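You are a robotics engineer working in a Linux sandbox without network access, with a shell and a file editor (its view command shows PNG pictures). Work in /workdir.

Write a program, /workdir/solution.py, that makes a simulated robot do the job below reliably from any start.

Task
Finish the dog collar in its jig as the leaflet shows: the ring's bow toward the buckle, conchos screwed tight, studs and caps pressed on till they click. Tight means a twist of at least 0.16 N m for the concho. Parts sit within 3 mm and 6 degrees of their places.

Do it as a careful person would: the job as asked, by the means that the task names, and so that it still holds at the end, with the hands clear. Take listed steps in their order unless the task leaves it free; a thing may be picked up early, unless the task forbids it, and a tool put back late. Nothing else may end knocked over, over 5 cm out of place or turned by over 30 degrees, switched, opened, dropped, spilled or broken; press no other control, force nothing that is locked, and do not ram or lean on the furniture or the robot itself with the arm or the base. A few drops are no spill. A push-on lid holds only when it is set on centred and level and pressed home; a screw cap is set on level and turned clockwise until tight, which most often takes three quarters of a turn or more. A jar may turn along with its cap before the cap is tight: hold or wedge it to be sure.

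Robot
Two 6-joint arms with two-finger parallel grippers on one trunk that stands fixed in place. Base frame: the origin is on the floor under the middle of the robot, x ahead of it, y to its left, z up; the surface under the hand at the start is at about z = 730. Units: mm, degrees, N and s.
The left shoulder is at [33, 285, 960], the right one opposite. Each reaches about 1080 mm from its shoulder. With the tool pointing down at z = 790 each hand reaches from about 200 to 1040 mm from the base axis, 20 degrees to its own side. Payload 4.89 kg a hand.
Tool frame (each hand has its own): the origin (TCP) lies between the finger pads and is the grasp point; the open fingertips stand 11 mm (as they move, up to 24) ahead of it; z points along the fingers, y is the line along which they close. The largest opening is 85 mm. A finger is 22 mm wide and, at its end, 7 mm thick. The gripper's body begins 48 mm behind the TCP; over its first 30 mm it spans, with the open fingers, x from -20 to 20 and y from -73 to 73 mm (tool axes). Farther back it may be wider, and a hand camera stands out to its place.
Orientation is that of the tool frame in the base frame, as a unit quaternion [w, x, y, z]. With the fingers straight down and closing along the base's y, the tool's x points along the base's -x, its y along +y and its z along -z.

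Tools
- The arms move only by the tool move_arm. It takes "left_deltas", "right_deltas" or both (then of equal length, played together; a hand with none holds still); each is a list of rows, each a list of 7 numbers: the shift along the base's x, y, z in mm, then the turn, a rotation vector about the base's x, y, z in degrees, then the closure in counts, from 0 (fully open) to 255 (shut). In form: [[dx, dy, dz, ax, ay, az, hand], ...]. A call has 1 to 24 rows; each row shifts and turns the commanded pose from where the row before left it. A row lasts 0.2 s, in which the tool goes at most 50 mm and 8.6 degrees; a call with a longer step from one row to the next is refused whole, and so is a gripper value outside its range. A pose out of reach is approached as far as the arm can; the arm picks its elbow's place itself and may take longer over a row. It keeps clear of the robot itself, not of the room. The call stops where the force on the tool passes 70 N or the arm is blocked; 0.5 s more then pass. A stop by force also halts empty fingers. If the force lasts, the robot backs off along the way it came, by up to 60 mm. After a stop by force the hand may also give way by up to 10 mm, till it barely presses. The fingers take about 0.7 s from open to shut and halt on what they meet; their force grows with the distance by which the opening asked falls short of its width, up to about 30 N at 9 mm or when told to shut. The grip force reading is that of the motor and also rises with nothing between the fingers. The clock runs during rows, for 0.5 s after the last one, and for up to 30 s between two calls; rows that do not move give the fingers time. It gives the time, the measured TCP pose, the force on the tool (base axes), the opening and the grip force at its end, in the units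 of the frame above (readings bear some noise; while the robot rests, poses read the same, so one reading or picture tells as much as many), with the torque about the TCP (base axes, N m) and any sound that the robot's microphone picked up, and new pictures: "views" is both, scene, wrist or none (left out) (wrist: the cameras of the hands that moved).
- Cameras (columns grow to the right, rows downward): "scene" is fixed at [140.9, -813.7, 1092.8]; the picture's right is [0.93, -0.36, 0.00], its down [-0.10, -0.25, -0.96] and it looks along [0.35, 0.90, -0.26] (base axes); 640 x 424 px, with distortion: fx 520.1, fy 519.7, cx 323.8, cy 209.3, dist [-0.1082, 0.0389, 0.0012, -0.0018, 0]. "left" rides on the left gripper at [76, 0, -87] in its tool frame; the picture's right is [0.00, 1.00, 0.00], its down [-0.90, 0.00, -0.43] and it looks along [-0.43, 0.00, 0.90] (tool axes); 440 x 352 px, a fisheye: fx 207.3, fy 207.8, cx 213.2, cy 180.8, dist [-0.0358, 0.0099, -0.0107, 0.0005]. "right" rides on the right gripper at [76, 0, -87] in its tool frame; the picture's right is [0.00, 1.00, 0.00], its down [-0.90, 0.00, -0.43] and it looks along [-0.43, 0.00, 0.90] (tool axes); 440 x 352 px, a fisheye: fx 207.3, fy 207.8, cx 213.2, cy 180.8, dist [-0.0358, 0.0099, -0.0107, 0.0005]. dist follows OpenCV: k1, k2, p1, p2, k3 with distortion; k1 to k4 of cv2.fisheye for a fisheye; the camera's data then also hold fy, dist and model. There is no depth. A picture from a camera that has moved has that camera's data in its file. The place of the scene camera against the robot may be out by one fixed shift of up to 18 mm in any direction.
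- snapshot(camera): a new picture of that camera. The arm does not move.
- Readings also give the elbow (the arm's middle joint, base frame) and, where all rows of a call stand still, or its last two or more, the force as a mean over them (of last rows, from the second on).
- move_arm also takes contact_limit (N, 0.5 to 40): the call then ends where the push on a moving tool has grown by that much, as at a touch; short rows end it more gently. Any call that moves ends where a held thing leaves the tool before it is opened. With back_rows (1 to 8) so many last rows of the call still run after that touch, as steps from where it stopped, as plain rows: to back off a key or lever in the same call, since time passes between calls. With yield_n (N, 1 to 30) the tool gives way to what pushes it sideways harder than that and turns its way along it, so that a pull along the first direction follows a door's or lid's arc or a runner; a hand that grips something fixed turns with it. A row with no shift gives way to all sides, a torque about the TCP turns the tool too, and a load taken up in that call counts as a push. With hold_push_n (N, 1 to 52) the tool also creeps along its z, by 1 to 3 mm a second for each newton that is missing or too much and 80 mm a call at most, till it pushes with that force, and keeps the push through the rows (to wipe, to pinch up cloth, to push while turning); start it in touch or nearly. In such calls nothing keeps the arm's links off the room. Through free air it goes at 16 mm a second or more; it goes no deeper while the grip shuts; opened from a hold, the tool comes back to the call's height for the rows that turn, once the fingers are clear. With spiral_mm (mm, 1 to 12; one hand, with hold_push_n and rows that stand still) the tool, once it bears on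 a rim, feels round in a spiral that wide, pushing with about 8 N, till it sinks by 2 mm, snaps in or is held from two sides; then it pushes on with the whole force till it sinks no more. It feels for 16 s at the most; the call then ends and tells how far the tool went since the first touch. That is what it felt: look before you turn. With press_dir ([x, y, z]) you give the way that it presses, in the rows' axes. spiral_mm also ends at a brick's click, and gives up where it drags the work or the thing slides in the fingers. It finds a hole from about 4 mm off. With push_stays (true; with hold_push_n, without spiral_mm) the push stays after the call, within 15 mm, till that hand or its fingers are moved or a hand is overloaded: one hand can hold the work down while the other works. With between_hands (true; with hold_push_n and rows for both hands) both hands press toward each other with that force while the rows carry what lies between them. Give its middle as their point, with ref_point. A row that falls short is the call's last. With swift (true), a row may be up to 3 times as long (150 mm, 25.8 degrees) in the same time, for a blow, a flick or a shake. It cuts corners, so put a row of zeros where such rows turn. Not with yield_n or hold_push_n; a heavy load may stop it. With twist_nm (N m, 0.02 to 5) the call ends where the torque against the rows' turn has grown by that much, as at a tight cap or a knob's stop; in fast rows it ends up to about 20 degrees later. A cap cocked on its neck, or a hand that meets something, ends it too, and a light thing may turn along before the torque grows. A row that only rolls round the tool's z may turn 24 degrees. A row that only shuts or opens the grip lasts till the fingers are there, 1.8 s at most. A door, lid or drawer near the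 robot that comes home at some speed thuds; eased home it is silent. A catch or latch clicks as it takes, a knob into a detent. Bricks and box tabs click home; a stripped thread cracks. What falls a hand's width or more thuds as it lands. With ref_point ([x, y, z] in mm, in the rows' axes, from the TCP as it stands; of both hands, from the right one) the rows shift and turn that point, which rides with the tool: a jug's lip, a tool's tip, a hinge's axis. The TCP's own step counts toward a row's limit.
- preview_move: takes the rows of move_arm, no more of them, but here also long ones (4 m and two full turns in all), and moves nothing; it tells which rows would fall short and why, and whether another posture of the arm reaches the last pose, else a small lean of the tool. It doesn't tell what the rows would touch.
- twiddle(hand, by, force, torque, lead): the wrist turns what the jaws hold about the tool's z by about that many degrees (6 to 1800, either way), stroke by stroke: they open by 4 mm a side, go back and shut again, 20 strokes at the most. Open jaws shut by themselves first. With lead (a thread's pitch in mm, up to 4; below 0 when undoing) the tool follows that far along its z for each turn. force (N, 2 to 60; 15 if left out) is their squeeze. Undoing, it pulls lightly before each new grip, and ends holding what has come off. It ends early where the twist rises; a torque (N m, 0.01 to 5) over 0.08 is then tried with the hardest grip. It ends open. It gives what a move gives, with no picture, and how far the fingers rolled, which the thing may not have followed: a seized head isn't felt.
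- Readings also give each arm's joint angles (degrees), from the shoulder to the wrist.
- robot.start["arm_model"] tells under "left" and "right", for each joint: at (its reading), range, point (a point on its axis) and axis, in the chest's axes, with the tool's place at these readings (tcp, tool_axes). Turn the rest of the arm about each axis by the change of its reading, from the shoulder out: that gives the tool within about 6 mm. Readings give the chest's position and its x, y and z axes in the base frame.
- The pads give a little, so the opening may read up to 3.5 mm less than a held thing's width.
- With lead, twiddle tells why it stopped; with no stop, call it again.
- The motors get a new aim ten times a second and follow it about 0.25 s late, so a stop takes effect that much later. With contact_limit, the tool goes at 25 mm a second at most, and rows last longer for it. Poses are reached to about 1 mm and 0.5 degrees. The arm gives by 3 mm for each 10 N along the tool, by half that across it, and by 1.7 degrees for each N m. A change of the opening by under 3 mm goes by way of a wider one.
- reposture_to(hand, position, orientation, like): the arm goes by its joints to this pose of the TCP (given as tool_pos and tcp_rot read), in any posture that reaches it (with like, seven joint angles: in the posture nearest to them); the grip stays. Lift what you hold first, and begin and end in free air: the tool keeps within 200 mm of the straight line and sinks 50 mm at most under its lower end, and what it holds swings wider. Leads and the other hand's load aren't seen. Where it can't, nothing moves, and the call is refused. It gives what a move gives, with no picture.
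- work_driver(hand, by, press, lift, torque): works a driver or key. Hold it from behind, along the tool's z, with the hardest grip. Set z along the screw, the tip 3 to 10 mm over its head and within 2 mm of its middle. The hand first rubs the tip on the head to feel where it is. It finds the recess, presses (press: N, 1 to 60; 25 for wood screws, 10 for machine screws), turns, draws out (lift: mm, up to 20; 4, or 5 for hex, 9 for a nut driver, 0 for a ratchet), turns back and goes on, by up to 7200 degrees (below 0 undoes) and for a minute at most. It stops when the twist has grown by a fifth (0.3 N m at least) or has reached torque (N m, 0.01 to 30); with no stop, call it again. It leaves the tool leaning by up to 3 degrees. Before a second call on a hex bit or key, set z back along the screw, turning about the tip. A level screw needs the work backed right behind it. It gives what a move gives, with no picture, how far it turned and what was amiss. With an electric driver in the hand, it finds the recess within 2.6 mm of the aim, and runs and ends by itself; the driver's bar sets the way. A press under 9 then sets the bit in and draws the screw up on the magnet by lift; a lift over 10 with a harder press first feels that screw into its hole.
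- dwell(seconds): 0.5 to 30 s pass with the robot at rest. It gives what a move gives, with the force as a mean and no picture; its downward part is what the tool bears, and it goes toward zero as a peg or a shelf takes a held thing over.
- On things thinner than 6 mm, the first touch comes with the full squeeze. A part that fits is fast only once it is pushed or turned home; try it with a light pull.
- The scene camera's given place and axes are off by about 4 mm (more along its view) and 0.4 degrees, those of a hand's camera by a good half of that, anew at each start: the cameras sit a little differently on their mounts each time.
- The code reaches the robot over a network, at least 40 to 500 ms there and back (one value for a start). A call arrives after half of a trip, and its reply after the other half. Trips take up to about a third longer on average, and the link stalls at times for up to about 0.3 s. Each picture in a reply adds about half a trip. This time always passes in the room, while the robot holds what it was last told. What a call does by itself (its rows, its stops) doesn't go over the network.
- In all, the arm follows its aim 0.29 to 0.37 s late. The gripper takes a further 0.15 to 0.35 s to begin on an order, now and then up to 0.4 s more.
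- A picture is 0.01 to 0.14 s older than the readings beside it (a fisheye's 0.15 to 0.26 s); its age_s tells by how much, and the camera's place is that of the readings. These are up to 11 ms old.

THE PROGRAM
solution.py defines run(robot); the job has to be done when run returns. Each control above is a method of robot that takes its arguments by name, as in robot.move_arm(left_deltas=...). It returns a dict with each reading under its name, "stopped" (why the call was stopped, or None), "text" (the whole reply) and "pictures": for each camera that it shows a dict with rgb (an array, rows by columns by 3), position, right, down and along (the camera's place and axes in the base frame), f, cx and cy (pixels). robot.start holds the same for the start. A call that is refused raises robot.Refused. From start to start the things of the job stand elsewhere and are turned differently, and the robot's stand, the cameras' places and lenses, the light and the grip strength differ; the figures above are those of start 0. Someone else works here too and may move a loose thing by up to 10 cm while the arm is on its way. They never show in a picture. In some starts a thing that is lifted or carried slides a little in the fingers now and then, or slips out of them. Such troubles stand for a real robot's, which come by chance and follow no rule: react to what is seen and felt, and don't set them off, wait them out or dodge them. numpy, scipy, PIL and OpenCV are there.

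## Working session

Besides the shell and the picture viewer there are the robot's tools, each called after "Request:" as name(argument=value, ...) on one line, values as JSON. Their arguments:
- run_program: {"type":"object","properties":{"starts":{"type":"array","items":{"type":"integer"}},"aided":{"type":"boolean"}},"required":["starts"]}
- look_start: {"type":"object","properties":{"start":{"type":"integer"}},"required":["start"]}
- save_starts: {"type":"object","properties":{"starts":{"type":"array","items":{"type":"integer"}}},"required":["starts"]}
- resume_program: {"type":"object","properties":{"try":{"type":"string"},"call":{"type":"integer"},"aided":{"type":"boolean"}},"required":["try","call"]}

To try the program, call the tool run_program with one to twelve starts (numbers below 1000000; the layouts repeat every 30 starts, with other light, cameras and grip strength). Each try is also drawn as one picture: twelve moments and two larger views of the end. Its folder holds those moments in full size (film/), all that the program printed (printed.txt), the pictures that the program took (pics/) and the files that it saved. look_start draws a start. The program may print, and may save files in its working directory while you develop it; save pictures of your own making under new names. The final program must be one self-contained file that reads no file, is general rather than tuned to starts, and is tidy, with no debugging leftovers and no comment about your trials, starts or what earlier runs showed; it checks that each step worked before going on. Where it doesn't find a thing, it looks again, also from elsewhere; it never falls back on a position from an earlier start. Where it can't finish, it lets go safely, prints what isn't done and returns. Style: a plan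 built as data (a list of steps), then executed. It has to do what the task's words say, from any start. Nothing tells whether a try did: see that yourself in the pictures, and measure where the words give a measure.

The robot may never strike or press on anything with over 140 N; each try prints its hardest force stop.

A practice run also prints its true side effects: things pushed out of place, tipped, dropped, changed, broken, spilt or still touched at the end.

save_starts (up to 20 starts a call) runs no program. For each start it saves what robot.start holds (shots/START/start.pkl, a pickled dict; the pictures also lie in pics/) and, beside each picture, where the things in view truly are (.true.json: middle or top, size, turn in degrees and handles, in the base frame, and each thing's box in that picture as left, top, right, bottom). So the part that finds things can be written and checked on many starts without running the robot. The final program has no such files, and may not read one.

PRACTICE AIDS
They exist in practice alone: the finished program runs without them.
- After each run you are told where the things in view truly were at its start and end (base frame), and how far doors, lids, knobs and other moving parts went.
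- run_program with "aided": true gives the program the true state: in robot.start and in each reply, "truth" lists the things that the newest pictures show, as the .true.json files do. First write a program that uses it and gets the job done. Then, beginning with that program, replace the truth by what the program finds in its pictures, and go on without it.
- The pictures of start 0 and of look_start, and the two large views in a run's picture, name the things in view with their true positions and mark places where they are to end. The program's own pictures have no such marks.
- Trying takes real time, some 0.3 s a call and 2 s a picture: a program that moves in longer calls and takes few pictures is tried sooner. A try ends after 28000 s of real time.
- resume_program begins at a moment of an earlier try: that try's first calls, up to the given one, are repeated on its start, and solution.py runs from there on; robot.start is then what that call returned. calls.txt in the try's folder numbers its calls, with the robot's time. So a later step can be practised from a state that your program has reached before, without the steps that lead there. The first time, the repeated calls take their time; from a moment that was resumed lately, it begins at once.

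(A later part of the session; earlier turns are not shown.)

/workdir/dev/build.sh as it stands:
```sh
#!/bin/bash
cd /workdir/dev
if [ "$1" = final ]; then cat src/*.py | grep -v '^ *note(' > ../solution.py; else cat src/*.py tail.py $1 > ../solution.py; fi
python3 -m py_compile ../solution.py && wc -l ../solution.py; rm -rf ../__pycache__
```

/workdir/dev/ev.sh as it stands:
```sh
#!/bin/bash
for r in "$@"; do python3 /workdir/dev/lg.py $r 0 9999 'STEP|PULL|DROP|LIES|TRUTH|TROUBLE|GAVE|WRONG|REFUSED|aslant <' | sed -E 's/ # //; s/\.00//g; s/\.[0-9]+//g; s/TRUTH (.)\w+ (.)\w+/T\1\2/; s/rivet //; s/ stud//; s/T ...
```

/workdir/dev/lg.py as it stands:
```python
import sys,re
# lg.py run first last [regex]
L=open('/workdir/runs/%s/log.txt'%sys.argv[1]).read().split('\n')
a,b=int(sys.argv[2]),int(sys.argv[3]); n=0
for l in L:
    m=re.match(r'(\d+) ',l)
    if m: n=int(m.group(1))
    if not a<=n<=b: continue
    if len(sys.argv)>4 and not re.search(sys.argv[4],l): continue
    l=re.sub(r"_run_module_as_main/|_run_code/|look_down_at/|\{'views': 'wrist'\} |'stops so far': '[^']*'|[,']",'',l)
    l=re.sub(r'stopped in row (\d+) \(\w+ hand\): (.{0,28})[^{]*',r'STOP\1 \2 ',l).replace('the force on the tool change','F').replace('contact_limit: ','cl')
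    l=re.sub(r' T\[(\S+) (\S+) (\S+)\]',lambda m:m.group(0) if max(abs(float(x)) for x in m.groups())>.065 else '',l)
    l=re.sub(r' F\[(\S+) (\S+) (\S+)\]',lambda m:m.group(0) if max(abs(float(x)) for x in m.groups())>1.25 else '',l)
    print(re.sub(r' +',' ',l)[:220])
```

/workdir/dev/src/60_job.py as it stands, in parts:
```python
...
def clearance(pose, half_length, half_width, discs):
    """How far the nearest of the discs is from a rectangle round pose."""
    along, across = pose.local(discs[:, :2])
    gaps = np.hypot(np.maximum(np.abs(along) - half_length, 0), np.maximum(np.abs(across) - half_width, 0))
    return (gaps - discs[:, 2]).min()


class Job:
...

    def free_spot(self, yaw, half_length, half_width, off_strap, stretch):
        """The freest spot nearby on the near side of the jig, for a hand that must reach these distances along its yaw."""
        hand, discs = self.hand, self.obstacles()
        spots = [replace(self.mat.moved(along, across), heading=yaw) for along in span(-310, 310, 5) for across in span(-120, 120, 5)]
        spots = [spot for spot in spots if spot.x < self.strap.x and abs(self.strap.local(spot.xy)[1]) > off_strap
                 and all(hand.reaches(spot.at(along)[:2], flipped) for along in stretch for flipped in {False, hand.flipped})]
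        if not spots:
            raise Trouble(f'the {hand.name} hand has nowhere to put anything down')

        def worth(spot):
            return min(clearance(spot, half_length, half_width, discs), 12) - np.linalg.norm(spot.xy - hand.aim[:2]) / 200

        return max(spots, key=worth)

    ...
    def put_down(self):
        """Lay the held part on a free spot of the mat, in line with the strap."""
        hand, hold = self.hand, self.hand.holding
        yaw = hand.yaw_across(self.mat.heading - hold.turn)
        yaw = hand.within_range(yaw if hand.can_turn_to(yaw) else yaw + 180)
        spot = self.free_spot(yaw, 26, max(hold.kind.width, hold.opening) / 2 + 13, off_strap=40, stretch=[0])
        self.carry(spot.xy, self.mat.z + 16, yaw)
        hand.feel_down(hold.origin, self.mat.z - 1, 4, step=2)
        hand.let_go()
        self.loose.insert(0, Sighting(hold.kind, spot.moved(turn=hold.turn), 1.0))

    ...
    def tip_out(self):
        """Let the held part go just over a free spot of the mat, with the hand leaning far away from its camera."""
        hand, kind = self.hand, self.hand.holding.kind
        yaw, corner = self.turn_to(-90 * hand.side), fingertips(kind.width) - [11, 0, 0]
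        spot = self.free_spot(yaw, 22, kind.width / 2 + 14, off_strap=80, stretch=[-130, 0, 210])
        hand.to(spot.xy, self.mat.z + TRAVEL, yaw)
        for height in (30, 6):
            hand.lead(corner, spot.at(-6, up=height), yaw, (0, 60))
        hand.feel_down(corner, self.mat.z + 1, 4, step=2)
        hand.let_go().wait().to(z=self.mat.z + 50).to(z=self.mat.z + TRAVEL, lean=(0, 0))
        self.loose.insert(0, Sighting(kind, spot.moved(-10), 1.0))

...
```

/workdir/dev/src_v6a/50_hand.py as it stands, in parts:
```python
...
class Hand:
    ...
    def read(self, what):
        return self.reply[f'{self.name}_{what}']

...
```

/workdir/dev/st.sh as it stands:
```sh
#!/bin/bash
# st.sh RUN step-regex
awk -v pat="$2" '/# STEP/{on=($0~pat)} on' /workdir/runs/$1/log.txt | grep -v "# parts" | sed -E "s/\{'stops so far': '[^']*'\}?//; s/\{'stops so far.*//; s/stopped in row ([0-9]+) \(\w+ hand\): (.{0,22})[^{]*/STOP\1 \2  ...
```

```bash
cd /workdir; dev/st.sh 038_start705 "STEP ring" 170 | grep -B8 -A8 "TROUBLE the left" | cut -c1-170; dev/ev.sh 038_start640 038_start607 | cut -c1-600; ls runs/038_start705/pics 2>/dev/null | grep png | sed -n 18,40p | tr '\n' ' '; dev/st.sh 038_start705 "STEP keeper" | grep PIC | cut -c1-140 | head -9
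```

```text
 # near [ring<355.00 190.00 744.71 h450.0> 0.98]
 # TRUTH left False [[dee ring [354.00 206.00 747.00] 0]]
 # LIES 0 <355.00 204.00 744.71 h450.0> [208.03 130.53]
 # aslant <355.00 190.00 744.71 h450.0> 10 -2.90
 # PULL <355.00 204.00 744.71 h180.0> 0.00 40.24
65 214.8 l pull_clear/seize/feel_down n14 p[355.4 203.4 811.8] e[-0.6 -0.5 -0.0] w49.5 
66 219.4 l pull_clear/seize/feel_down n19 {cl4} p[355.8 203.6 768.4] e[-0.6 -0.5 -0.0] w49.5 
67 221.5 l is_ready/pull_clear/seize n4 p[356.0 203.8 770.1] e[-0.5 -0.1 0.2] w13.9 STOP3 the held thing left th {'stopped in row 3 (left hand)': 'the held thing left the
 # TROUBLE the left arm did not get there: STOP3 the held thing left th 
68 223.9 l _do2/clear_hand n7 p[356.7 203.5 814.7] e[-0.5 0.2 -0.1] w23.2 
69 227.8 l look n16 p[481.5 133.1 815.1] e[-90.0 0.2 0.2] w23.2 PIC25
70 231.3 l survey/look n13 p[494.4 165.9 861.1] e[-0.1 -0.2 -0.2] w23.2 PIC26
71 234.3 l survey/look n11 p[494.3 -4.8 860.8] e[-0.1 -0.2 -0.2] w23.2 PIC27
72 237.3 l survey/look n11 p[494.5 -173.0 859.5] e[-0.1 -0.2 -0.2] w23.2 PIC28
73 243.2 l inspect/look n21 p[359.3 138.9 814.9] e[-90.2 0.2 0.2] w23.2 PIC29
 # near [ring<356.00 199.00 744.71 h90.0> 0.98]
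74 244.9 l inspect/look n4 p[351.6 139.2 815.1] e[-90.2 0.2 0.2] w23.2 PIC30

 ring at +210 mm|DROP 393 296 15 -64| ring slipped |TlF dee ring 383 309 747 0|LIES 0 <383 306 h102> 210 51|aslant <386 292 h102> 10 -10|PULL <383 306 h180> 0 40|TlF dee ring 305 200 747 0|LIES 0 <305 197 h432> 101 129|aslant <301 184 h432> 10 4|
 keeper at +210 mm|DROP 399 332 3 -130| keeper slipped |TlF ring keeper 386 340 749 0|LIES 0 <386 339 h90> 243 49|aslant <386 339 h90> 0 -6|PULL <386 339 h180> 0 49|TlF ring keeper 374 314 749 0|LIES 0 <374 314 h90> 218 61|aslant <374 314 h90> 0 4| keeper at +210 mm does not go over its post|TlF ring keeper 374 275 749 0|LIES 0 <374 274 h90> 178 61|aslant <374 274 h90> 0 4|
 rosette at +100 mm|DROP 392 183 10 -90| rosette slipped |TlF leather rosette 392 184 755 32|LIES 0 <392 183 h90> 88 43|aslant <392 183 h180> 6 4|PULL <392 183 h180> 3 33|TlF leather rosette 369 197 746 0|LIES 0 <370 196 h-90> 101 65|aslant <370 196 h405> 0 4|
 concho at +100 mm|DROP 393 182 9 -90| concho slipped |TlF concho 392 183 757 42|LIES 0 <393 182 h90> 88 41|aslant <394 182 h179> 6 4|PULL <394 182 h179> 5 25|


 ring at +210 mm|DROP 411 251 2 -43| ring slipped |TlF dee ring 394 264 756 37|LIES 0 <397 262 h492> 216 38|aslant <406 251 h492> 10 -10|PULL <397 262 h180> 8 45|TlF dee ring 303 229 747 0|LIES 0 <303 226 h456> 180 132|aslant <305 213 h456> 10 4|
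 keeper at +210 mm|DROP 394 258 8 -110| keeper slipped |TlF ring keeper 390 264 749 0|LIES 0 <391 263 h90> 216 44|aslant <391 263 h90> 0 -10|PULL <391 263 h179> 2 49|TlF ring keeper 374 262 749 0|LIES 0 <375 261 h90> 214 60|aslant <375 261 h90> 0 4|
 rosette at +100 mm|DROP 398 138 5 -90| rosette slipped |TlF leather rosette 376 138 746 180|LIES 0 <376 137 h90> 91 60|aslant <376 137 h165> 0 4|
 concho at +100 mm|DROP 401 145 3 -90| concho slipped |TlF concho 376 145 751 161|LIES 180 <378 145 h0> 98 57|aslant <384 146 h15> -30 3|TlF concho 356 245 751 160|LIES 180 <359 245 h0> 198 76|aslant <362 240 h-60> -30 -0|PULL <360 245 h180> 0 25|TlF concho 305 224 751 160|LIES 180 <306 222 h45> 175 130|aslant <310 226 h45> -30 4|TlF concho 346 232 757 89|LIES 90 <348 231 h460> 185 89|aslant <346 240 h460> 0 4|TlF concho 349 217 750 0|LIES 0 <350 217 h-90> 170 86|aslant <350 217 h90> 0 4|

039_left.png 048_left.png 049_left.png 059_left.png 061_left.png 069_left.png 070_left.png 078_left.png 079_left.png 088_left.png 090_left.png 096_left.png 097_left.png 098_left.png 100_left.png 101_left.png 102_left.png 110_left.png 111_left.png 112_left.png 113_left.png 120_left.png 122_left.png 90 293.1 l locate_place/look n3 p[481.2 131.9 815.1] e[-90.5 0.2 0.0] w42.6 PIC36
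91 296.5 l locate/look n12 p[317.0 200.0 814.6] e[-90.5 0.1 0.1] w42.6 PIC37
98 314.8 l look n9 p[481.7 132.2 814.5] e[-90.6 0.2 0.3] w10.1 PIC38
99 318.2 l survey/look n13 p[439.8 146.2 859.3] e[-0.5 0.0 -0.3] w10.1 PIC39
100 321.8 l survey/look n14 p[440.2 -153.6 860.3] e[-0.5 0.0 -0.3] w10.1 PIC40
102 328.3 l look n19 p[481.6 132.9 815.8] e[-90.6 0.2 0.2] w20.0 PIC41
103 331.7 l survey/look n13 p[494.4 166.2 860.0] e[-0.2 0.0 -0.1] w20.0 PIC42
104 334.7 l survey/look n11 p[494.6 -5.0 859.3] e[-0.3 0.0 -0.1] w20.0 PIC43
105 337.7 l survey/look n11 p[494.7 -173.1 859.4] e[-0.3 0.0 -0.1] w20.0 PIC44
```

```bash
cd /workdir; python3 - <<'E'
p='dev/src/60_job.py'
s=open(p).read()
def rep(a,b):
    global s
    assert s.count(a)==1,(s.count(a),a)
    s=s.replace(a,b)
rep('''    def free_spot(self, yaw, half_length, half_width, off_strap, stretch):
        """The freest spot nearby on the near side of the jig, for a hand that must reach these distances along its yaw."""
''','''    def free_spot(self, yaw, boxes, off_strap, stretch):
        """The freest spot nearby on the near side of the jig for some rectangles (half length, half width).

        The hand must also reach the distances in stretch, counted from the spot along its yaw.
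        """
''')
rep('''            return min(clearance(spot, half_length, half_width, discs), 12) - np.linalg.norm(spot.xy - hand.aim[:2]) / 200
''','''            return min(12, *(clearance(spot, *box, discs) for box in boxes)) - np.linalg.norm(spot.xy - hand.aim[:2]) / 200
''')
rep('''        spot = self.free_spot(yaw, 26, max(hold.kind.width, hold.opening) / 2 + 13, off_strap=40, stretch=[0])
''','''        reach = max(hold.kind.width, hold.opening) / 2 + 14
        spot = self.free_spot(yaw, [(16, reach), (reach, 16)], off_strap=40, stretch=[0])
''')
rep('''self.free_spot(yaw, 22, kind.width / 2 + 14, off_strap=80''','''self.free_spot(yaw, [(22, kind.width / 2 + 14)], off_strap=80''')
open(p,'w').write(s)
E
dev/build.sh exp8.py
```

```text
1478 ../solution.py
```

Request:
run_program(starts=[705,607,639], aided=true)

```text
start 705: the program ran to its end; ended at 1244 s after 415 calls; force stops 0; side effects: none; picture: runs/039_start705/film.png
truly, at the start (base frame, mm): dee ring middle [390.0, 281.0, 755.0], turned -90.0 degrees; ring keeper middle [320.0, 276.0, 757.0], turned -90.0 degrees; leather rosette middle [390.0, -4.0, 754.0], turned -90.0 degrees; leather rosette middle [390.0, -74.0, 754.0], turned -90.0 degrees; leather rosette middle [390.0, -144.0, 754.0], turned -90.0 degrees; rivet cap middle [390.0, 206.0, 757.0], turned -90.0 degrees; rivet cap middle [320.0, 206.0, 757.0], turned -90.0 degrees; cone stud middle [390.0, 136.0, 759.0], turned -90.0 degrees; cone stud middle [320.0, 136.0, 759.0], turned -90.0 degrees; cone stud middle [390.0, 66.0, 759.0], turned -90.0 degrees; cone stud middle [320.0, 66.0, 759.0], turned -90.0 degrees; concho middle [320.0, -4.0, 758.0], turned -90.0 degrees; concho middle [320.0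, -74.0, 758.0], turned -90.0 degrees; concho middle [320.0, -144.0, 758.0], turned -90.0 degrees; turquoise stud middle [390.0, -214.0, 758.0], turned -90.0 degrees; turquoise stud middle [320.0, -214.0, 758.0], turned -90.0 degrees
truly, at the end (base frame, mm): dee ring middle [486.0, 221.0, 764.0], turned -91.0 degrees; ring keeper middle [486.0, 205.0, 765.0], turned 90.0 degrees; leather rosette middle [486.0, 95.0, 763.0], turned -89.0 degrees; leather rosette middle [486.0, -105.0, 763.0], turned 177.0 degrees; leather rosette middle [486.0, -5.0, 763.0], turned -89.0 degrees; rivet cap middle [485.0, 221.0, 770.0], turned -90.0 degrees; rivet cap middle [485.0, 190.0, 769.0], turned -90.0 degrees; cone stud middle [485.0, 159.0, 768.0], turned -90.0 degrees; cone stud middle [485.0, -169.0, 768.0], turned 155.0 degrees; cone stud middle [485.0, 31.0, 768.0], turned -90.0 degrees; cone stud middle [485.0, -41.0, 768.0], turned -90.0 degrees; concho middle [485.0, 95.0, 772.0], turned 33.0 degrees; concho middle [485.0, -5.0, 772.0], turned -33.0 degrees; concho middle [485.0, -105.0, 772.0], turned -88.0 degrees; turquoise stud middle [485.0, 131.0, 767.0], turned -90.0 degrees; turquoise stud middle [485.0, 59.0, 767.0], turned -18.0 degrees
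ring at +210 mm: the ring slipped out of the fingers
keeper at +210 mm: the keeper slipped out of the fingers
rosette at +0 mm: the rosette slipped out of the fingers
concho at +100 mm: the concho slipped out of the fingers
concho at +0 mm: the concho slipped out of the fingers
concho at -100 mm: the concho slipped out of the fingers
concho at -100 mm: the concho is no longer where it was seen
cone at +36 mm: the cone slipped out of the fingers
cone at -164 mm: the cone slipped out of the fingers
stone at +64 mm: the stone slipped out of the fingers
The collar is finished.

start 607: the program ran to its end; ended at 1381 s after 431 calls; force stops 0; side effects: none; picture: runs/039_start607/film.png
truly, at the start (base frame, mm): dee ring middle [340.0, 331.0, 755.0], turned -90.0 degrees; ring keeper middle [270.0, 326.0, 757.0], turned -90.0 degrees; leather rosette middle [340.0, 46.0, 754.0], turned -90.0 degrees; leather rosette middle [340.0, -24.0, 754.0], turned -90.0 degrees; leather rosette middle [340.0, -94.0, 754.0], turned -90.0 degrees; rivet cap middle [340.0, 256.0, 757.0], turned -90.0 degrees; rivet cap middle [270.0, 256.0, 757.0], turned -90.0 degrees; cone stud middle [340.0, 186.0, 759.0], turned -90.0 degrees; cone stud middle [270.0, 186.0, 759.0], turned -90.0 degrees; cone stud middle [340.0, 116.0, 759.0], turned -90.0 degrees; cone stud middle [270.0, 116.0, 759.0], turned -90.0 degrees; concho middle [270.0, 46.0, 758.0], turned -90.0 degrees; concho middle [270.0, -24.0, 758.0], turned -90.0 degrees; concho middle [270.0, -94.0, 758.0], turned -90.0 degrees; turquoise stud middle [340.0, -164.0, 758.0], turned -90.0 degrees; turquoise stud middle [270.0, -164.0, 758.0], turned -90.0 degrees
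truly, at the end (base frame, mm): dee ring middle [435.0, 272.0, 764.0], turned -92.0 degrees; ring keeper middle [436.0, 257.0, 765.0], turned -90.0 degrees; leather rosette middle [436.0, 147.0, 763.0], turned 179.0 degrees; leather rosette middle [436.0, 47.0, 763.0], turned -90.0 degrees; leather rosette middle [436.0, -53.0, 763.0], turned 179.0 degrees; rivet cap middle [436.0, 272.0, 769.0], turned -90.0 degrees; rivet cap middle [436.0, 241.0, 769.0], turned -90.0 degrees; cone stud middle [435.0, -117.0, 768.0], turned -5.0 degrees; cone stud middle [436.0, 211.0, 768.0], turned -89.0 degrees; cone stud middle [435.0, 11.0, 768.0], turned -90.0 degrees; cone stud middle [436.0, 83.0, 768.0], turned -89.0 degrees; concho middle [436.0, 147.0, 772.0], turned -178.0 degrees; concho middle [436.0, 47.0, 772.0], turned 143.0 degrees; concho middle [435.0, -53.0, 772.0], turned -179.0 degrees; turquoise stud middle [436.0, 111.0, 767.0], turned 8.0 degrees; turquoise stud middle [436.0, 183.0, 767.0], turned -90.0 degrees
ring at +210 mm: the ring slipped out of the fingers
keeper at +210 mm: the keeper slipped out of the fingers
rosette at +100 mm: the rosette slipped out of the fingers
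rosette at -100 mm: the rosette slipped out of the fingers
concho at +100 mm: the concho slipped out of the fingers
concho at +0 mm: the concho slipped out of the fingers
concho at -100 mm: the concho slipped out of the fingers
cone at +36 mm: the cone slipped out of the fingers
stone at +64 mm: the stone slipped out of the fingers
The collar is finished.

start 639: the program ran to its end; ended at 1580 s after 496 calls; force stops 0; side effects: none; picture: runs/039_start639/film.png
truly, at the start (base frame, mm): dee ring middle [390.0, 181.0, 755.0], turned -90.0 degrees; ring keeper middle [320.0, 176.0, 757.0], turned -90.0 degrees; leather rosette middle [390.0, -104.0, 754.0], turned -90.0 degrees; leather rosette middle [390.0, -174.0, 754.0], turned -90.0 degrees; leather rosette middle [390.0, -244.0, 754.0], turned -90.0 degrees; rivet cap middle [390.0, 106.0, 757.0], turned -90.0 degrees; rivet cap middle [320.0, 106.0, 757.0], turned -90.0 degrees; cone stud middle [390.0, 36.0, 759.0], turned -90.0 degrees; cone stud middle [320.0, 36.0, 759.0], turned -90.0 degrees; cone stud middle [390.0, -34.0, 759.0], turned -90.0 degrees; cone stud middle [320.0, -34.0, 759.0], turned -90.0 degrees; concho middle [320.0, -104.0, 758.0], turned -90.0 degrees; concho middle [320.0, -174.0, 758.0], turned -90.0 degrees; concho middle [320.0, -244.0, 758.0], turned -90.0 degrees; turquoise stud middle [390.0, -314.0, 758.0], turned -90.0 degrees; turquoise stud middle [320.0, -314.0, 758.0], turned -90.0 degrees
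truly, at the end (base frame, mm): dee ring middle [485.0, 121.0, 764.0], turned -91.0 degrees; ring keeper middle [486.0, 105.0, 765.0], turned -90.0 degrees; leather rosette middle [486.0, -5.0, 763.0], turned -90.0 degrees; leather rosette middle [486.0, -105.0, 763.0], turned -89.0 degrees; leather rosette middle [486.0, -205.0, 763.0], turned 147.0 degrees; rivet cap middle [485.0, 120.0, 769.0], turned -90.0 degrees; rivet cap middle [485.0, 89.0, 769.0], turned 147.0 degrees; cone stud middle [486.0, -269.0, 768.0], turned 162.0 degrees; cone stud middle [485.0, 59.0, 768.0], turned -22.0 degrees; cone stud middle [486.0, -69.0, 768.0], turned -90.0 degrees; cone stud middle [486.0, -141.0, 768.0], turned -90.0 degrees; concho middle [485.0, -5.0, 772.0], turned -72.0 degrees; concho middle [486.0, -105.0, 772.0], turned -4.0 degrees; concho middle [486.0, -205.0, 772.0], turned 178.0 degrees; turquoise stud middle [485.0, 31.0, 767.0], turned -90.0 degrees; turquoise stud middle [486.0, -41.0, 767.0], turned -90.0 degrees
ring at +210 mm: the ring slipped out of the fingers
keeper at +210 mm: the keeper slipped out of the fingers
rivet cap at +194.5 mm: the rivet cap slipped out of the fingers
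rosette at -100 mm: the rosette slipped out of the fingers
rosette at -100 mm: the rosette slipped out of the fingers
concho at +100 mm: the concho slipped out of the fingers
concho at +0 mm: the concho slipped out of the fingers
concho at -100 mm: the concho slipped out of the fingers
cone at +164 mm: the cone slipped out of the fingers
cone at +36 mm: the cone slipped out of the fingers
cone at -164 mm: the cone slipped out of the fingers
cone at -164 mm: the right arm did not get there: out of reach
cone at -164 mm: the cone slipped out of the fingers
stone at -64 mm: the stone slipped out of the fingers
The collar is finished.
```

```bash
cd /workdir; dev/build.sh final; rm -rf dev/src_v6; cp -r dev/src dev/src_v6; cp solution.py dev/final_v6.py; md5sum solution.py; grep -nE "note|open\(|truth|pickle|random" solution.py; awk 'length>135{print FILENAME": "FNR": "length}' solution.py; python3 - <<'E'
import ast,re,collections
src=open('/workdir/solution.py').read(); t=ast.parse(src)
words=collections.Counter(re.findall(r'\w+',src))
names={n.name for n in ast.walk(t) if isinstance(n,(ast.FunctionDef,ast.ClassDef))}|{x.id for n in t.body if isinstance(n,ast.Assign) for x in ast.walk(n.targets[0]) if isinstance(x,ast.Name)}
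print('used once:',[n for n in names if words[n]<2])
for f in ast.walk(t):
    if isinstance(f,ast.FunctionDef):
        st={n.id for n in ast.walk(f) if isinstance(n,ast.Name) and isinstance(n.ctx,ast.Store)}|{a.arg for a in f.args.args}
        ld={n.id for n in ast.walk(f) if isinstance(n,ast.Name) and isinstance(n.ctx,ast.Load)}
        u=st-ld-{'_','self'}
        if u: print(f.name,u)
E
diff dev/final_v5.py solution.py | grep -c '^[<>]'
```

```text
1366 ../solution.py
63c33687e872c075ffeff0303ac7a3eb  solution.py
used once: ['run', '__str__']
171
```

Request:
run_program(starts=[731,748,755,769,784,797,812,826,839,852])

```text
start 731: the program ran to its end; ended at 604 s after 221 calls; force stops 0; side effects: none; picture: runs/040_start731/film.png
truly, at the start (base frame, mm): dee ring middle [390.0, 381.0, 755.0], turned -90.0 degrees; ring keeper middle [320.0, 376.0, 757.0], turned -90.0 degrees; leather rosette middle [390.0, 96.0, 754.0], turned -90.0 degrees; leather rosette middle [390.0, 26.0, 754.0], turned -90.0 degrees; leather rosette middle [390.0, -44.0, 754.0], turned -90.0 degrees; rivet cap middle [390.0, 306.0, 757.0], turned -90.0 degrees; rivet cap middle [320.0, 306.0, 757.0], turned -90.0 degrees; cone stud middle [390.0, 236.0, 759.0], turned -90.0 degrees; cone stud middle [320.0, 236.0, 759.0], turned -90.0 degrees; cone stud middle [390.0, 166.0, 759.0], turned -90.0 degrees; cone stud middle [320.0, 166.0, 759.0], turned -90.0 degrees; concho middle [320.0, 96.0, 758.0], turned -90.0 degrees; concho middle [320.0, 26.0, 758.0], turned -90.0 degrees; concho middle [320.0, -44.0, 758.0], turned -90.0 degrees; turquoise stud middle [390.0, -114.0, 758.0], turned -90.0 degrees; turquoise stud middle [320.0, -114.0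, 758.0], turned -90.0 degrees
truly, at the end (base frame, mm): dee ring middle [485.0, 320.0, 764.0], turned -91.0 degrees; ring keeper middle [485.0, 305.0, 765.0], turned -90.0 degrees; leather rosette middle [485.0, 194.0, 763.0], turned -90.0 degrees; leather rosette middle [485.0, 95.0, 763.0], turned -90.0 degrees; leather rosette middle [485.0, -6.0, 763.0], turned -90.0 degrees; rivet cap middle [485.0, 289.0, 769.0], turned -90.0 degrees; rivet cap middle [485.0, 320.0, 769.0], turned -90.0 degrees; cone stud middle [485.0, 258.0, 768.0], turned -90.0 degrees; cone stud middle [485.0, 130.0, 768.0], turned -89.0 degrees; cone stud middle [485.0, -70.0, 768.0], turned -89.0 degrees; cone stud middle [485.0, 58.0, 768.0], turned -90.0 degrees; concho middle [485.0, 194.0, 770.0], turned -105.0 degrees; concho middle [485.0, 94.0, 770.0], turned -107.0 degrees; concho middle [485.0, -6.0, 770.0], turned -107.0 degrees; turquoise stud middle [485.0, 158.0, 767.0], turned -89.0 degrees; turquoise stud middle [485.0, 230.0, 767.0], turned -89.0 degrees
The collar is finished.

start 748: the program ran to its end; ended at 683 s after 222 calls; force stops 0; side effects: none; picture: runs/040_start748/film.png
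truly, at the start (base frame, mm): dee ring middle [340.0, 281.0, 755.0], turned -90.0 degrees; ring keeper middle [270.0, 276.0, 757.0], turned -90.0 degrees; leather rosette middle [340.0, -4.0, 754.0], turned -90.0 degrees; leather rosette middle [340.0, -74.0, 754.0], turned -90.0 degrees; leather rosette middle [340.0, -144.0, 754.0], turned -90.0 degrees; rivet cap middle [340.0, 206.0, 757.0], turned -90.0 degrees; rivet cap middle [270.0, 206.0, 757.0], turned -90.0 degrees; cone stud middle [340.0, 136.0, 759.0], turned -90.0 degrees; cone stud middle [270.0, 136.0, 759.0], turned -90.0 degrees; cone stud middle [340.0, 66.0, 759.0], turned -90.0 degrees; cone stud middle [270.0, 66.0, 759.0], turned -90.0 degrees; concho middle [270.0, -4.0, 758.0], turned -90.0 degrees; concho middle [270.0, -74.0, 758.0], turned -90.0 degrees; concho middle [270.0, -144.0, 758.0], turned -90.0 degrees; turquoise stud middle [340.0, -214.0, 758.0], turned -90.0 degrees; turquoise stud middle [270.0, -214.0, 758.0], turned -90.0 degrees
truly, at the end (base frame, mm): dee ring middle [436.0, 220.0, 764.0], turned -92.0 degrees; ring keeper middle [435.0, 204.0, 765.0], turned -90.0 degrees; leather rosette middle [435.0, 94.0, 763.0], turned -91.0 degrees; leather rosette middle [435.0, -5.0, 763.0], turned -90.0 degrees; leather rosette middle [436.0, -105.0, 763.0], turned -91.0 degrees; rivet cap middle [435.0, 189.0, 769.0], turned -90.0 degrees; rivet cap middle [435.0, 220.0, 769.0], turned -90.0 degrees; cone stud middle [435.0, 159.0, 768.0], turned -89.0 degrees; cone stud middle [435.0, 31.0, 768.0], turned -90.0 degrees; cone stud middle [435.0, -169.0, 768.0], turned -90.0 degrees; cone stud middle [435.0, -41.0, 768.0], turned -90.0 degrees; concho middle [435.0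, 95.0, 770.0], turned -102.0 degrees; concho middle [435.0, -5.0, 770.0], turned -100.0 degrees; concho middle [435.0, -105.0, 770.0], turned -111.0 degrees; turquoise stud middle [435.0, 131.0, 767.0], turned -90.0 degrees; turquoise stud middle [435.0, -69.0, 767.0], turned -90.0 degrees
The collar is finished.

start 755: the program ran to its end; ended at 662 s after 243 calls; force stops 0; side effects: none; picture: runs/040_start755/film.png
truly, at the start (base frame, mm): dee ring middle [340.0, 281.0, 755.0], turned -90.0 degrees; ring keeper middle [270.0, 276.0, 757.0], turned -90.0 degrees; leather rosette middle [340.0, -4.0, 754.0], turned -90.0 degrees; leather rosette middle [340.0, -74.0, 754.0], turned -90.0 degrees; leather rosette middle [340.0, -144.0, 754.0], turned -90.0 degrees; rivet cap middle [340.0, 206.0, 757.0], turned -90.0 degrees; rivet cap middle [270.0, 206.0, 757.0], turned -90.0 degrees; cone stud middle [340.0, 136.0, 759.0], turned -90.0 degrees; cone stud middle [270.0, 136.0, 759.0], turned -90.0 degrees; cone stud middle [340.0, 66.0, 759.0], turned -90.0 degrees; cone stud middle [270.0, 66.0, 759.0], turned -90.0 degrees; concho middle [270.0, -4.0, 758.0], turned -90.0 degrees; concho middle [270.0, -74.0, 758.0], turned -90.0 degrees; concho middle [270.0, -144.0, 758.0], turned -90.0 degrees; turquoise stud middle [340.0, -214.0, 758.0], turned -90.0 degrees; turquoise stud middle [270.0, -214.0, 758.0], turned -90.0 degrees
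truly, at the end (base frame, mm): dee ring middle [436.0, 223.0, 764.0], turned -91.0 degrees; ring keeper middle [435.0, 207.0, 765.0], turned -90.0 degrees; leather rosette middle [435.0, 97.0, 763.0], turned -90.0 degrees; leather rosette middle [435.0, -3.0, 763.0], turned -90.0 degrees; leather rosette middle [435.0, -103.0, 763.0], turned -90.0 degrees; rivet cap middle [435.0, 191.0, 769.0], turned -90.0 degrees; rivet cap middle [435.0, 222.0, 769.0], turned -90.0 degrees; cone stud middle [435.0, 161.0, 768.0], turned -90.0 degrees; cone stud middle [435.0, 33.0, 768.0], turned -89.0 degrees; cone stud middle [435.0, -39.0, 768.0], turned -90.0 degrees; cone stud middle [435.0, -167.0, 768.0], turned -90.0 degrees; concho middle [435.0, 97.0, 770.0], turned -105.0 degrees; concho middle [435.0, -3.0, 770.0], turned -106.0 degrees; concho middle [435.0, -103.0, 770.0], turned -109.0 degrees; turquoise stud middle [435.0, 133.0, 767.0], turned -90.0 degrees; turquoise stud middle [435.0, -67.0, 767.0], turned -90.0 degrees
The collar is finished.

start 769: the program ran to its end; ended at 639 s after 240 calls; force stops 0; side effects: none; picture: runs/040_start769/film.png
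truly, at the start (base frame, mm): dee ring middle [390.0, 331.0, 755.0], turned -90.0 degrees; ring keeper middle [320.0, 326.0, 757.0], turned -90.0 degrees; leather rosette middle [390.0, 46.0, 754.0], turned -90.0 degrees; leather rosette middle [390.0, -24.0, 754.0], turned -90.0 degrees; leather rosette middle [390.0, -94.0, 754.0], turned -90.0 degrees; rivet cap middle [390.0, 256.0, 757.0], turned -90.0 degrees; rivet cap middle [320.0, 256.0, 757.0], turned -90.0 degrees; cone stud middle [390.0, 186.0, 759.0], turned -90.0 degrees; cone stud middle [320.0, 186.0, 759.0], turned -90.0 degrees; cone stud middle [390.0, 116.0, 759.0], turned -90.0 degrees; cone stud middle [320.0, 116.0, 759.0], turned -90.0 degrees; concho middle [320.0, 46.0, 758.0], turned -90.0 degrees; concho middle [320.0, -24.0, 758.0], turned -90.0 degrees; concho middle [320.0, -94.0, 758.0], turned -90.0 degrees; turquoise stud middle [390.0, -164.0, 758.0], turned -90.0 degrees; turquoise stud middle [320.0, -164.0, 758.0], turned -90.0 degrees
truly, at the end (base frame, mm): dee ring middle [485.0, 271.0, 764.0], turned -91.0 degrees; ring keeper middle [485.0, 255.0, 765.0], turned -90.0 degrees; leather rosette middle [485.0, 146.0, 763.0], turned -90.0 degrees; leather rosette middle [485.0, 46.0, 763.0], turned -89.0 degrees; leather rosette middle [485.0, -54.0, 763.0], turned -91.0 degrees; rivet cap middle [485.0, 240.0, 769.0], turned -90.0 degrees; rivet cap middle [485.0, 271.0, 769.0], turned -90.0 degrees; cone stud middle [485.0, 210.0, 768.0], turned -90.0 degrees; cone stud middle [485.0, 82.0, 768.0], turned -90.0 degrees; cone stud middle [485.0, 10.0, 768.0], turned -90.0 degrees; cone stud middle [485.0, -118.0, 768.0], turned -90.0 degrees; concho middle [485.0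, 146.0, 770.0], turned -111.0 degrees; concho middle [485.0, 46.0, 770.0], turned -105.0 degrees; concho middle [485.0, -54.0, 770.0], turned -105.0 degrees; turquoise stud middle [485.0, 110.0, 767.0], turned -90.0 degrees; turquoise stud middle [485.0, 182.0, 767.0], turned -90.0 degrees
The collar is finished.

start 784: the program ran to its end; ended at 723 s after 282 calls; force stops 0; side effects: none; picture: runs/040_start784/film.png
truly, at the start (base frame, mm): dee ring middle [340.0, 281.0, 755.0], turned -90.0 degrees; ring keeper middle [270.0, 276.0, 757.0], turned -90.0 degrees; leather rosette middle [340.0, -4.0, 754.0], turned -90.0 degrees; leather rosette middle [340.0, -74.0, 754.0], turned -90.0 degrees; leather rosette middle [340.0, -144.0, 754.0], turned -90.0 degrees; rivet cap middle [340.0, 206.0, 757.0], turned -90.0 degrees; rivet cap middle [270.0, 206.0, 757.0], turned -90.0 degrees; cone stud middle [340.0, 136.0, 759.0], turned -90.0 degrees; cone stud middle [270.0, 136.0, 759.0], turned -90.0 degrees; cone stud middle [340.0, 66.0, 759.0], turned -90.0 degrees; cone stud middle [270.0, 66.0, 759.0], turned -90.0 degrees; concho middle [270.0, -4.0, 758.0], turned -90.0 degrees; concho middle [270.0, -74.0, 758.0], turned -90.0 degrees; concho middle [270.0, -144.0, 758.0], turned -90.0 degrees; turquoise stud middle [340.0, -214.0, 758.0], turned -90.0 degrees; turquoise stud middle [270.0, -214.0, 758.0], turned -90.0 degrees
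truly, at the end (base frame, mm): dee ring middle [435.0, 216.0, 764.0], turned -91.0 degrees; ring keeper middle [435.0, 200.0, 765.0], turned -90.0 degrees; leather rosette middle [436.0, 90.0, 763.0], turned -90.0 degrees; leather rosette middle [435.0, -10.0, 763.0], turned -90.0 degrees; leather rosette middle [435.0, -110.0, 763.0], turned -94.0 degrees; rivet cap middle [435.0, 216.0, 770.0], turned -90.0 degrees; rivet cap middle [435.0, 185.0, 769.0], turned -90.0 degrees; cone stud middle [435.0, 155.0, 768.0], turned -90.0 degrees; cone stud middle [435.0, 27.0, 768.0], turned -90.0 degrees; cone stud middle [435.0, -173.0, 768.0], turned -91.0 degrees; cone stud middle [435.0, -45.0, 768.0], turned -90.0 degrees; concho middle [435.0, 91.0, 770.0], turned -101.0 degrees; concho middle [435.0, -9.0, 770.0], turned -101.0 degrees; concho middle [435.0, -109.0, 770.0], turned -101.0 degrees; turquoise stud middle [435.0, 127.0, 767.0], turned -90.0 degrees; turquoise stud middle [435.0, -73.0, 767.0], turned -90.0 degrees
The collar is finished.

start 797: the program ran to its end; ended at 659 s after 239 calls; force stops 0; side effects: none; picture: runs/040_start797/film.png
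truly, at the start (base frame, mm): dee ring middle [340.0, 331.0, 755.0], turned -90.0 degrees; ring keeper middle [270.0, 326.0, 757.0], turned -90.0 degrees; leather rosette middle [340.0, 46.0, 754.0], turned -90.0 degrees; leather rosette middle [340.0, -24.0, 754.0], turned -90.0 degrees; leather rosette middle [340.0, -94.0, 754.0], turned -90.0 degrees; rivet cap middle [340.0, 256.0, 757.0], turned -90.0 degrees; rivet cap middle [270.0, 256.0, 757.0], turned -90.0 degrees; cone stud middle [340.0, 186.0, 759.0], turned -90.0 degrees; cone stud middle [270.0, 186.0, 759.0], turned -90.0 degrees; cone stud middle [340.0, 116.0, 759.0], turned -90.0 degrees; cone stud middle [270.0, 116.0, 759.0], turned -90.0 degrees; concho middle [270.0, 46.0, 758.0], turned -90.0 degrees; concho middle [270.0, -24.0, 758.0], turned -90.0 degrees; concho middle [270.0, -94.0, 758.0], turned -90.0 degrees; turquoise stud middle [340.0, -164.0, 758.0], turned -90.0 degrees; turquoise stud middle [270.0, -164.0, 758.0], turned -90.0 degrees
truly, at the end (base frame, mm): dee ring middle [435.0, 273.0, 764.0], turned -92.0 degrees; ring keeper middle [435.0, 257.0, 765.0], turned -90.0 degrees; leather rosette middle [435.0, 147.0, 763.0], turned -90.0 degrees; leather rosette middle [435.0, 47.0, 763.0], turned -90.0 degrees; leather rosette middle [434.0, -53.0, 763.0], turned -90.0 degrees; rivet cap middle [435.0, 242.0, 769.0], turned -90.0 degrees; rivet cap middle [435.0, 273.0, 769.0], turned -90.0 degrees; cone stud middle [435.0, 211.0, 768.0], turned -90.0 degrees; cone stud middle [435.0, 83.0, 768.0], turned -90.0 degrees; cone stud middle [435.0, 11.0, 768.0], turned -90.0 degrees; cone stud middle [435.0, -117.0, 768.0], turned -90.0 degrees; concho middle [435.0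, 147.0, 770.0], turned -109.0 degrees; concho middle [435.0, 47.0, 770.0], turned -108.0 degrees; concho middle [435.0, -53.0, 770.0], turned -107.0 degrees; turquoise stud middle [435.0, 111.0, 767.0], turned -90.0 degrees; turquoise stud middle [435.0, 183.0, 767.0], turned -90.0 degrees
The collar is finished.

start 812: the program ran to its end; ended at 652 s after 213 calls; force stops 0; side effects: none; picture: runs/040_start812/film.png
truly, at the start (base frame, mm): dee ring middle [340.0, 281.0, 755.0], turned -90.0 degrees; ring keeper middle [270.0, 276.0, 757.0], turned -90.0 degrees; leather rosette middle [340.0, -4.0, 754.0], turned -90.0 degrees; leather rosette middle [340.0, -74.0, 754.0], turned -90.0 degrees; leather rosette middle [340.0, -144.0, 754.0], turned -90.0 degrees; rivet cap middle [340.0, 206.0, 757.0], turned -90.0 degrees; rivet cap middle [270.0, 206.0, 757.0], turned -90.0 degrees; cone stud middle [340.0, 136.0, 759.0], turned -90.0 degrees; cone stud middle [270.0, 136.0, 759.0], turned -90.0 degrees; cone stud middle [340.0, 66.0, 759.0], turned -90.0 degrees; cone stud middle [270.0, 66.0, 759.0], turned -90.0 degrees; concho middle [270.0, -4.0, 758.0], turned -90.0 degrees; concho middle [270.0, -74.0, 758.0], turned -90.0 degrees; concho middle [270.0, -144.0, 758.0], turned -90.0 degrees; turquoise stud middle [340.0, -214.0, 758.0], turned -90.0 degrees; turquoise stud middle [270.0, -214.0, 758.0], turned -90.0 degrees
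truly, at the end (base frame, mm): dee ring middle [435.0, 223.0, 764.0], turned -91.0 degrees; ring keeper middle [435.0, 207.0, 765.0], turned -90.0 degrees; leather rosette middle [436.0, 97.0, 763.0], turned -90.0 degrees; leather rosette middle [436.0, -3.0, 763.0], turned -90.0 degrees; leather rosette middle [436.0, -103.0, 763.0], turned -89.0 degrees; rivet cap middle [435.0, 223.0, 769.0], turned -90.0 degrees; rivet cap middle [435.0, 192.0, 769.0], turned -90.0 degrees; cone stud middle [435.0, 33.0, 768.0], turned -90.0 degrees; cone stud middle [435.0, 161.0, 768.0], turned -90.0 degrees; cone stud middle [435.0, -39.0, 768.0], turned -90.0 degrees; cone stud middle [435.0, -167.0, 768.0], turned -90.0 degrees; concho middle [435.0, 97.0, 770.0], turned -106.0 degrees; concho middle [435.0, -3.0, 770.0], turned -104.0 degrees; concho middle [435.0, -103.0, 770.0], turned -105.0 degrees; turquoise stud middle [435.0, 133.0, 767.0], turned -91.0 degrees; turquoise stud middle [435.0, -67.0, 767.0], turned -90.0 degrees
The collar is finished.

start 826: the program ran to its end; ended at 689 s after 265 calls; force stops 0; side effects: none; picture: runs/040_start826/film.png
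truly, at the start (base frame, mm): dee ring middle [340.0, 281.0, 755.0], turned -90.0 degrees; ring keeper middle [270.0, 276.0, 757.0], turned -90.0 degrees; leather rosette middle [340.0, -4.0, 754.0], turned -90.0 degrees; leather rosette middle [340.0, -74.0, 754.0], turned -90.0 degrees; leather rosette middle [340.0, -144.0, 754.0], turned -90.0 degrees; rivet cap middle [340.0, 206.0, 757.0], turned -90.0 degrees; rivet cap middle [270.0, 206.0, 757.0], turned -90.0 degrees; cone stud middle [340.0, 136.0, 759.0], turned -90.0 degrees; cone stud middle [270.0, 136.0, 759.0], turned -90.0 degrees; cone stud middle [340.0, 66.0, 759.0], turned -90.0 degrees; cone stud middle [270.0, 66.0, 759.0], turned -90.0 degrees; concho middle [270.0, -4.0, 758.0], turned -90.0 degrees; concho middle [270.0, -74.0, 758.0], turned -90.0 degrees; concho middle [270.0, -144.0, 758.0], turned -90.0 degrees; turquoise stud middle [340.0, -214.0, 758.0], turned -90.0 degrees; turquoise stud middle [270.0, -214.0, 758.0], turned -90.0 degrees
truly, at the end (base frame, mm): dee ring middle [436.0, 218.0, 764.0], turned -92.0 degrees; ring keeper middle [436.0, 202.0, 765.0], turned -90.0 degrees; leather rosette middle [436.0, 91.0, 763.0], turned -90.0 degrees; leather rosette middle [436.0, -9.0, 763.0], turned -91.0 degrees; leather rosette middle [435.0, -109.0, 763.0], turned -91.0 degrees; rivet cap middle [435.0, 217.0, 768.0], turned -88.0 degrees; rivet cap middle [435.0, 186.0, 769.0], turned -90.0 degrees; cone stud middle [435.0, 155.0, 768.0], turned -90.0 degrees; cone stud middle [435.0, 27.0, 768.0], turned -90.0 degrees; cone stud middle [435.0, -45.0, 768.0], turned -90.0 degrees; cone stud middle [435.0, -173.0, 768.0], turned -90.0 degrees; concho middle [435.0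, 91.0, 770.0], turned -103.0 degrees; concho middle [435.0, -9.0, 770.0], turned -108.0 degrees; concho middle [435.0, -109.0, 770.0], turned -104.0 degrees; turquoise stud middle [435.0, 127.0, 767.0], turned -95.0 degrees; turquoise stud middle [435.0, -73.0, 767.0], turned -90.0 degrees
The collar is finished.

start 839: the program ran to its end; ended at 707 s after 261 calls; force stops 0; side effects: none; picture: runs/040_start839/film.png
truly, at the start (base frame, mm): dee ring middle [340.0, 281.0, 755.0], turned -90.0 degrees; ring keeper middle [270.0, 276.0, 757.0], turned -90.0 degrees; leather rosette middle [340.0, -4.0, 754.0], turned -90.0 degrees; leather rosette middle [340.0, -74.0, 754.0], turned -90.0 degrees; leather rosette middle [340.0, -144.0, 754.0], turned -90.0 degrees; rivet cap middle [340.0, 206.0, 757.0], turned -90.0 degrees; rivet cap middle [270.0, 206.0, 757.0], turned -90.0 degrees; cone stud middle [340.0, 136.0, 759.0], turned -90.0 degrees; cone stud middle [270.0, 136.0, 759.0], turned -90.0 degrees; cone stud middle [340.0, 66.0, 759.0], turned -90.0 degrees; cone stud middle [270.0, 66.0, 759.0], turned -90.0 degrees; concho middle [270.0, -4.0, 758.0], turned -90.0 degrees; concho middle [270.0, -74.0, 758.0], turned -90.0 degrees; concho middle [270.0, -144.0, 758.0], turned -90.0 degrees; turquoise stud middle [340.0, -214.0, 758.0], turned -90.0 degrees; turquoise stud middle [270.0, -214.0, 758.0], turned -90.0 degrees
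truly, at the end (base frame, mm): dee ring middle [435.0, 221.0, 764.0], turned -92.0 degrees; ring keeper middle [436.0, 205.0, 765.0], turned -90.0 degrees; leather rosette middle [435.0, 95.0, 763.0], turned -90.0 degrees; leather rosette middle [435.0, -5.0, 763.0], turned -90.0 degrees; leather rosette middle [435.0, -104.0, 763.0], turned -89.0 degrees; rivet cap middle [435.0, 221.0, 769.0], turned -90.0 degrees; rivet cap middle [435.0, 190.0, 769.0], turned -90.0 degrees; cone stud middle [435.0, 160.0, 768.0], turned -90.0 degrees; cone stud middle [435.0, 32.0, 768.0], turned -90.0 degrees; cone stud middle [435.0, -40.0, 768.0], turned -89.0 degrees; cone stud middle [435.0, -168.0, 768.0], turned -90.0 degrees; concho middle [435.0, 96.0, 770.0], turned -109.0 degrees; concho middle [435.0, -4.0, 770.0], turned -109.0 degrees; concho middle [435.0, -104.0, 770.0], turned -103.0 degrees; turquoise stud middle [435.0, 132.0, 767.0], turned -90.0 degrees; turquoise stud middle [435.0, -68.0, 767.0], turned -90.0 degrees
The collar is finished.

start 852: the program ran to its end; ended at 794 s after 250 calls; force stops 0; side effects: none; picture: runs/040_start852/film.png
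truly, at the start (base frame, mm): dee ring middle [340.0, 281.0, 755.0], turned -90.0 degrees; ring keeper middle [270.0, 276.0, 757.0], turned -90.0 degrees; leather rosette middle [340.0, -4.0, 754.0], turned -90.0 degrees; leather rosette middle [340.0, -74.0, 754.0], turned -90.0 degrees; leather rosette middle [340.0, -144.0, 754.0], turned -90.0 degrees; rivet cap middle [340.0, 206.0, 757.0], turned -90.0 degrees; rivet cap middle [270.0, 206.0, 757.0], turned -90.0 degrees; cone stud middle [340.0, 136.0, 759.0], turned -90.0 degrees; cone stud middle [270.0, 136.0, 759.0], turned -90.0 degrees; cone stud middle [340.0, 66.0, 759.0], turned -90.0 degrees; cone stud middle [270.0, 66.0, 759.0], turned -90.0 degrees; concho middle [270.0, -4.0, 758.0], turned -90.0 degrees; concho middle [270.0, -74.0, 758.0], turned -90.0 degrees; concho middle [270.0, -144.0, 758.0], turned -90.0 degrees; turquoise stud middle [340.0, -214.0, 758.0], turned -90.0 degrees; turquoise stud middle [270.0, -214.0, 758.0], turned -90.0 degrees
truly, at the end (base frame, mm): dee ring middle [435.0, 219.0, 764.0], turned -90.0 degrees; ring keeper middle [435.0, 203.0, 765.0], turned -90.0 degrees; leather rosette middle [435.0, 93.0, 763.0], turned -90.0 degrees; leather rosette middle [435.0, -7.0, 763.0], turned -90.0 degrees; leather rosette middle [435.0, -107.0, 763.0], turned -90.0 degrees; rivet cap middle [435.0, 188.0, 769.0], turned -90.0 degrees; rivet cap middle [435.0, 219.0, 769.0], turned -90.0 degrees; cone stud middle [435.0, 30.0, 768.0], turned -90.0 degrees; cone stud middle [435.0, 158.0, 768.0], turned -91.0 degrees; cone stud middle [435.0, -170.0, 768.0], turned -91.0 degrees; cone stud middle [435.0, -42.0, 768.0], turned -90.0 degrees; concho middle [435.0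, 94.0, 770.0], turned -106.0 degrees; concho middle [435.0, -6.0, 770.0], turned -98.0 degrees; concho middle [435.0, -106.0, 770.0], turned -104.0 degrees; turquoise stud middle [435.0, 130.0, 767.0], turned -90.0 degrees; turquoise stud middle [435.0, -70.0, 767.0], turned -90.0 degrees
cone at -36 mm: the cone slipped out of the fingers
cone at -164 mm: the fingers met something on the way down to the stray cone
stone at +64 mm: the stone slipped out of the fingers
The collar is finished.
```

```bash
cd /workdir && md5sum solution.py dev/final_v6.py && ls -d runs/040_* && ls runs/040_start731 && python3 -c "
from PIL import Image
import glob
for f in sorted(glob.glob('runs/040_start*/film.png')): print(f, Image.open(f).size)
"
```

```text
63c33687e872c075ffeff0303ac7a3eb  solution.py
63c33687e872c075ffeff0303ac7a3eb  dev/final_v6.py
runs/040_start731
runs/040_start748
runs/040_start755
runs/040_start769
runs/040_start784
runs/040_start797
runs/040_start812
runs/040_start826
runs/040_start839
runs/040_start852
calls.txt
film
film.png
pics
printed.txt
solution.py
runs/040_start731/film.png (1280, 1000)
runs/040_start748/film.png (1280, 1000)
runs/040_start755/film.png (1280, 1000)
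runs/040_start769/film.png (1280, 1000)
runs/040_start784/film.png (1280, 1000)
runs/040_start797/film.png (1280, 1000)
runs/040_start812/film.png (1280, 1000)
runs/040_start826/film.png (1280, 1000)
runs/040_start839/film.png (1280, 1000)
runs/040_start852/film.png (1280, 1000)
```

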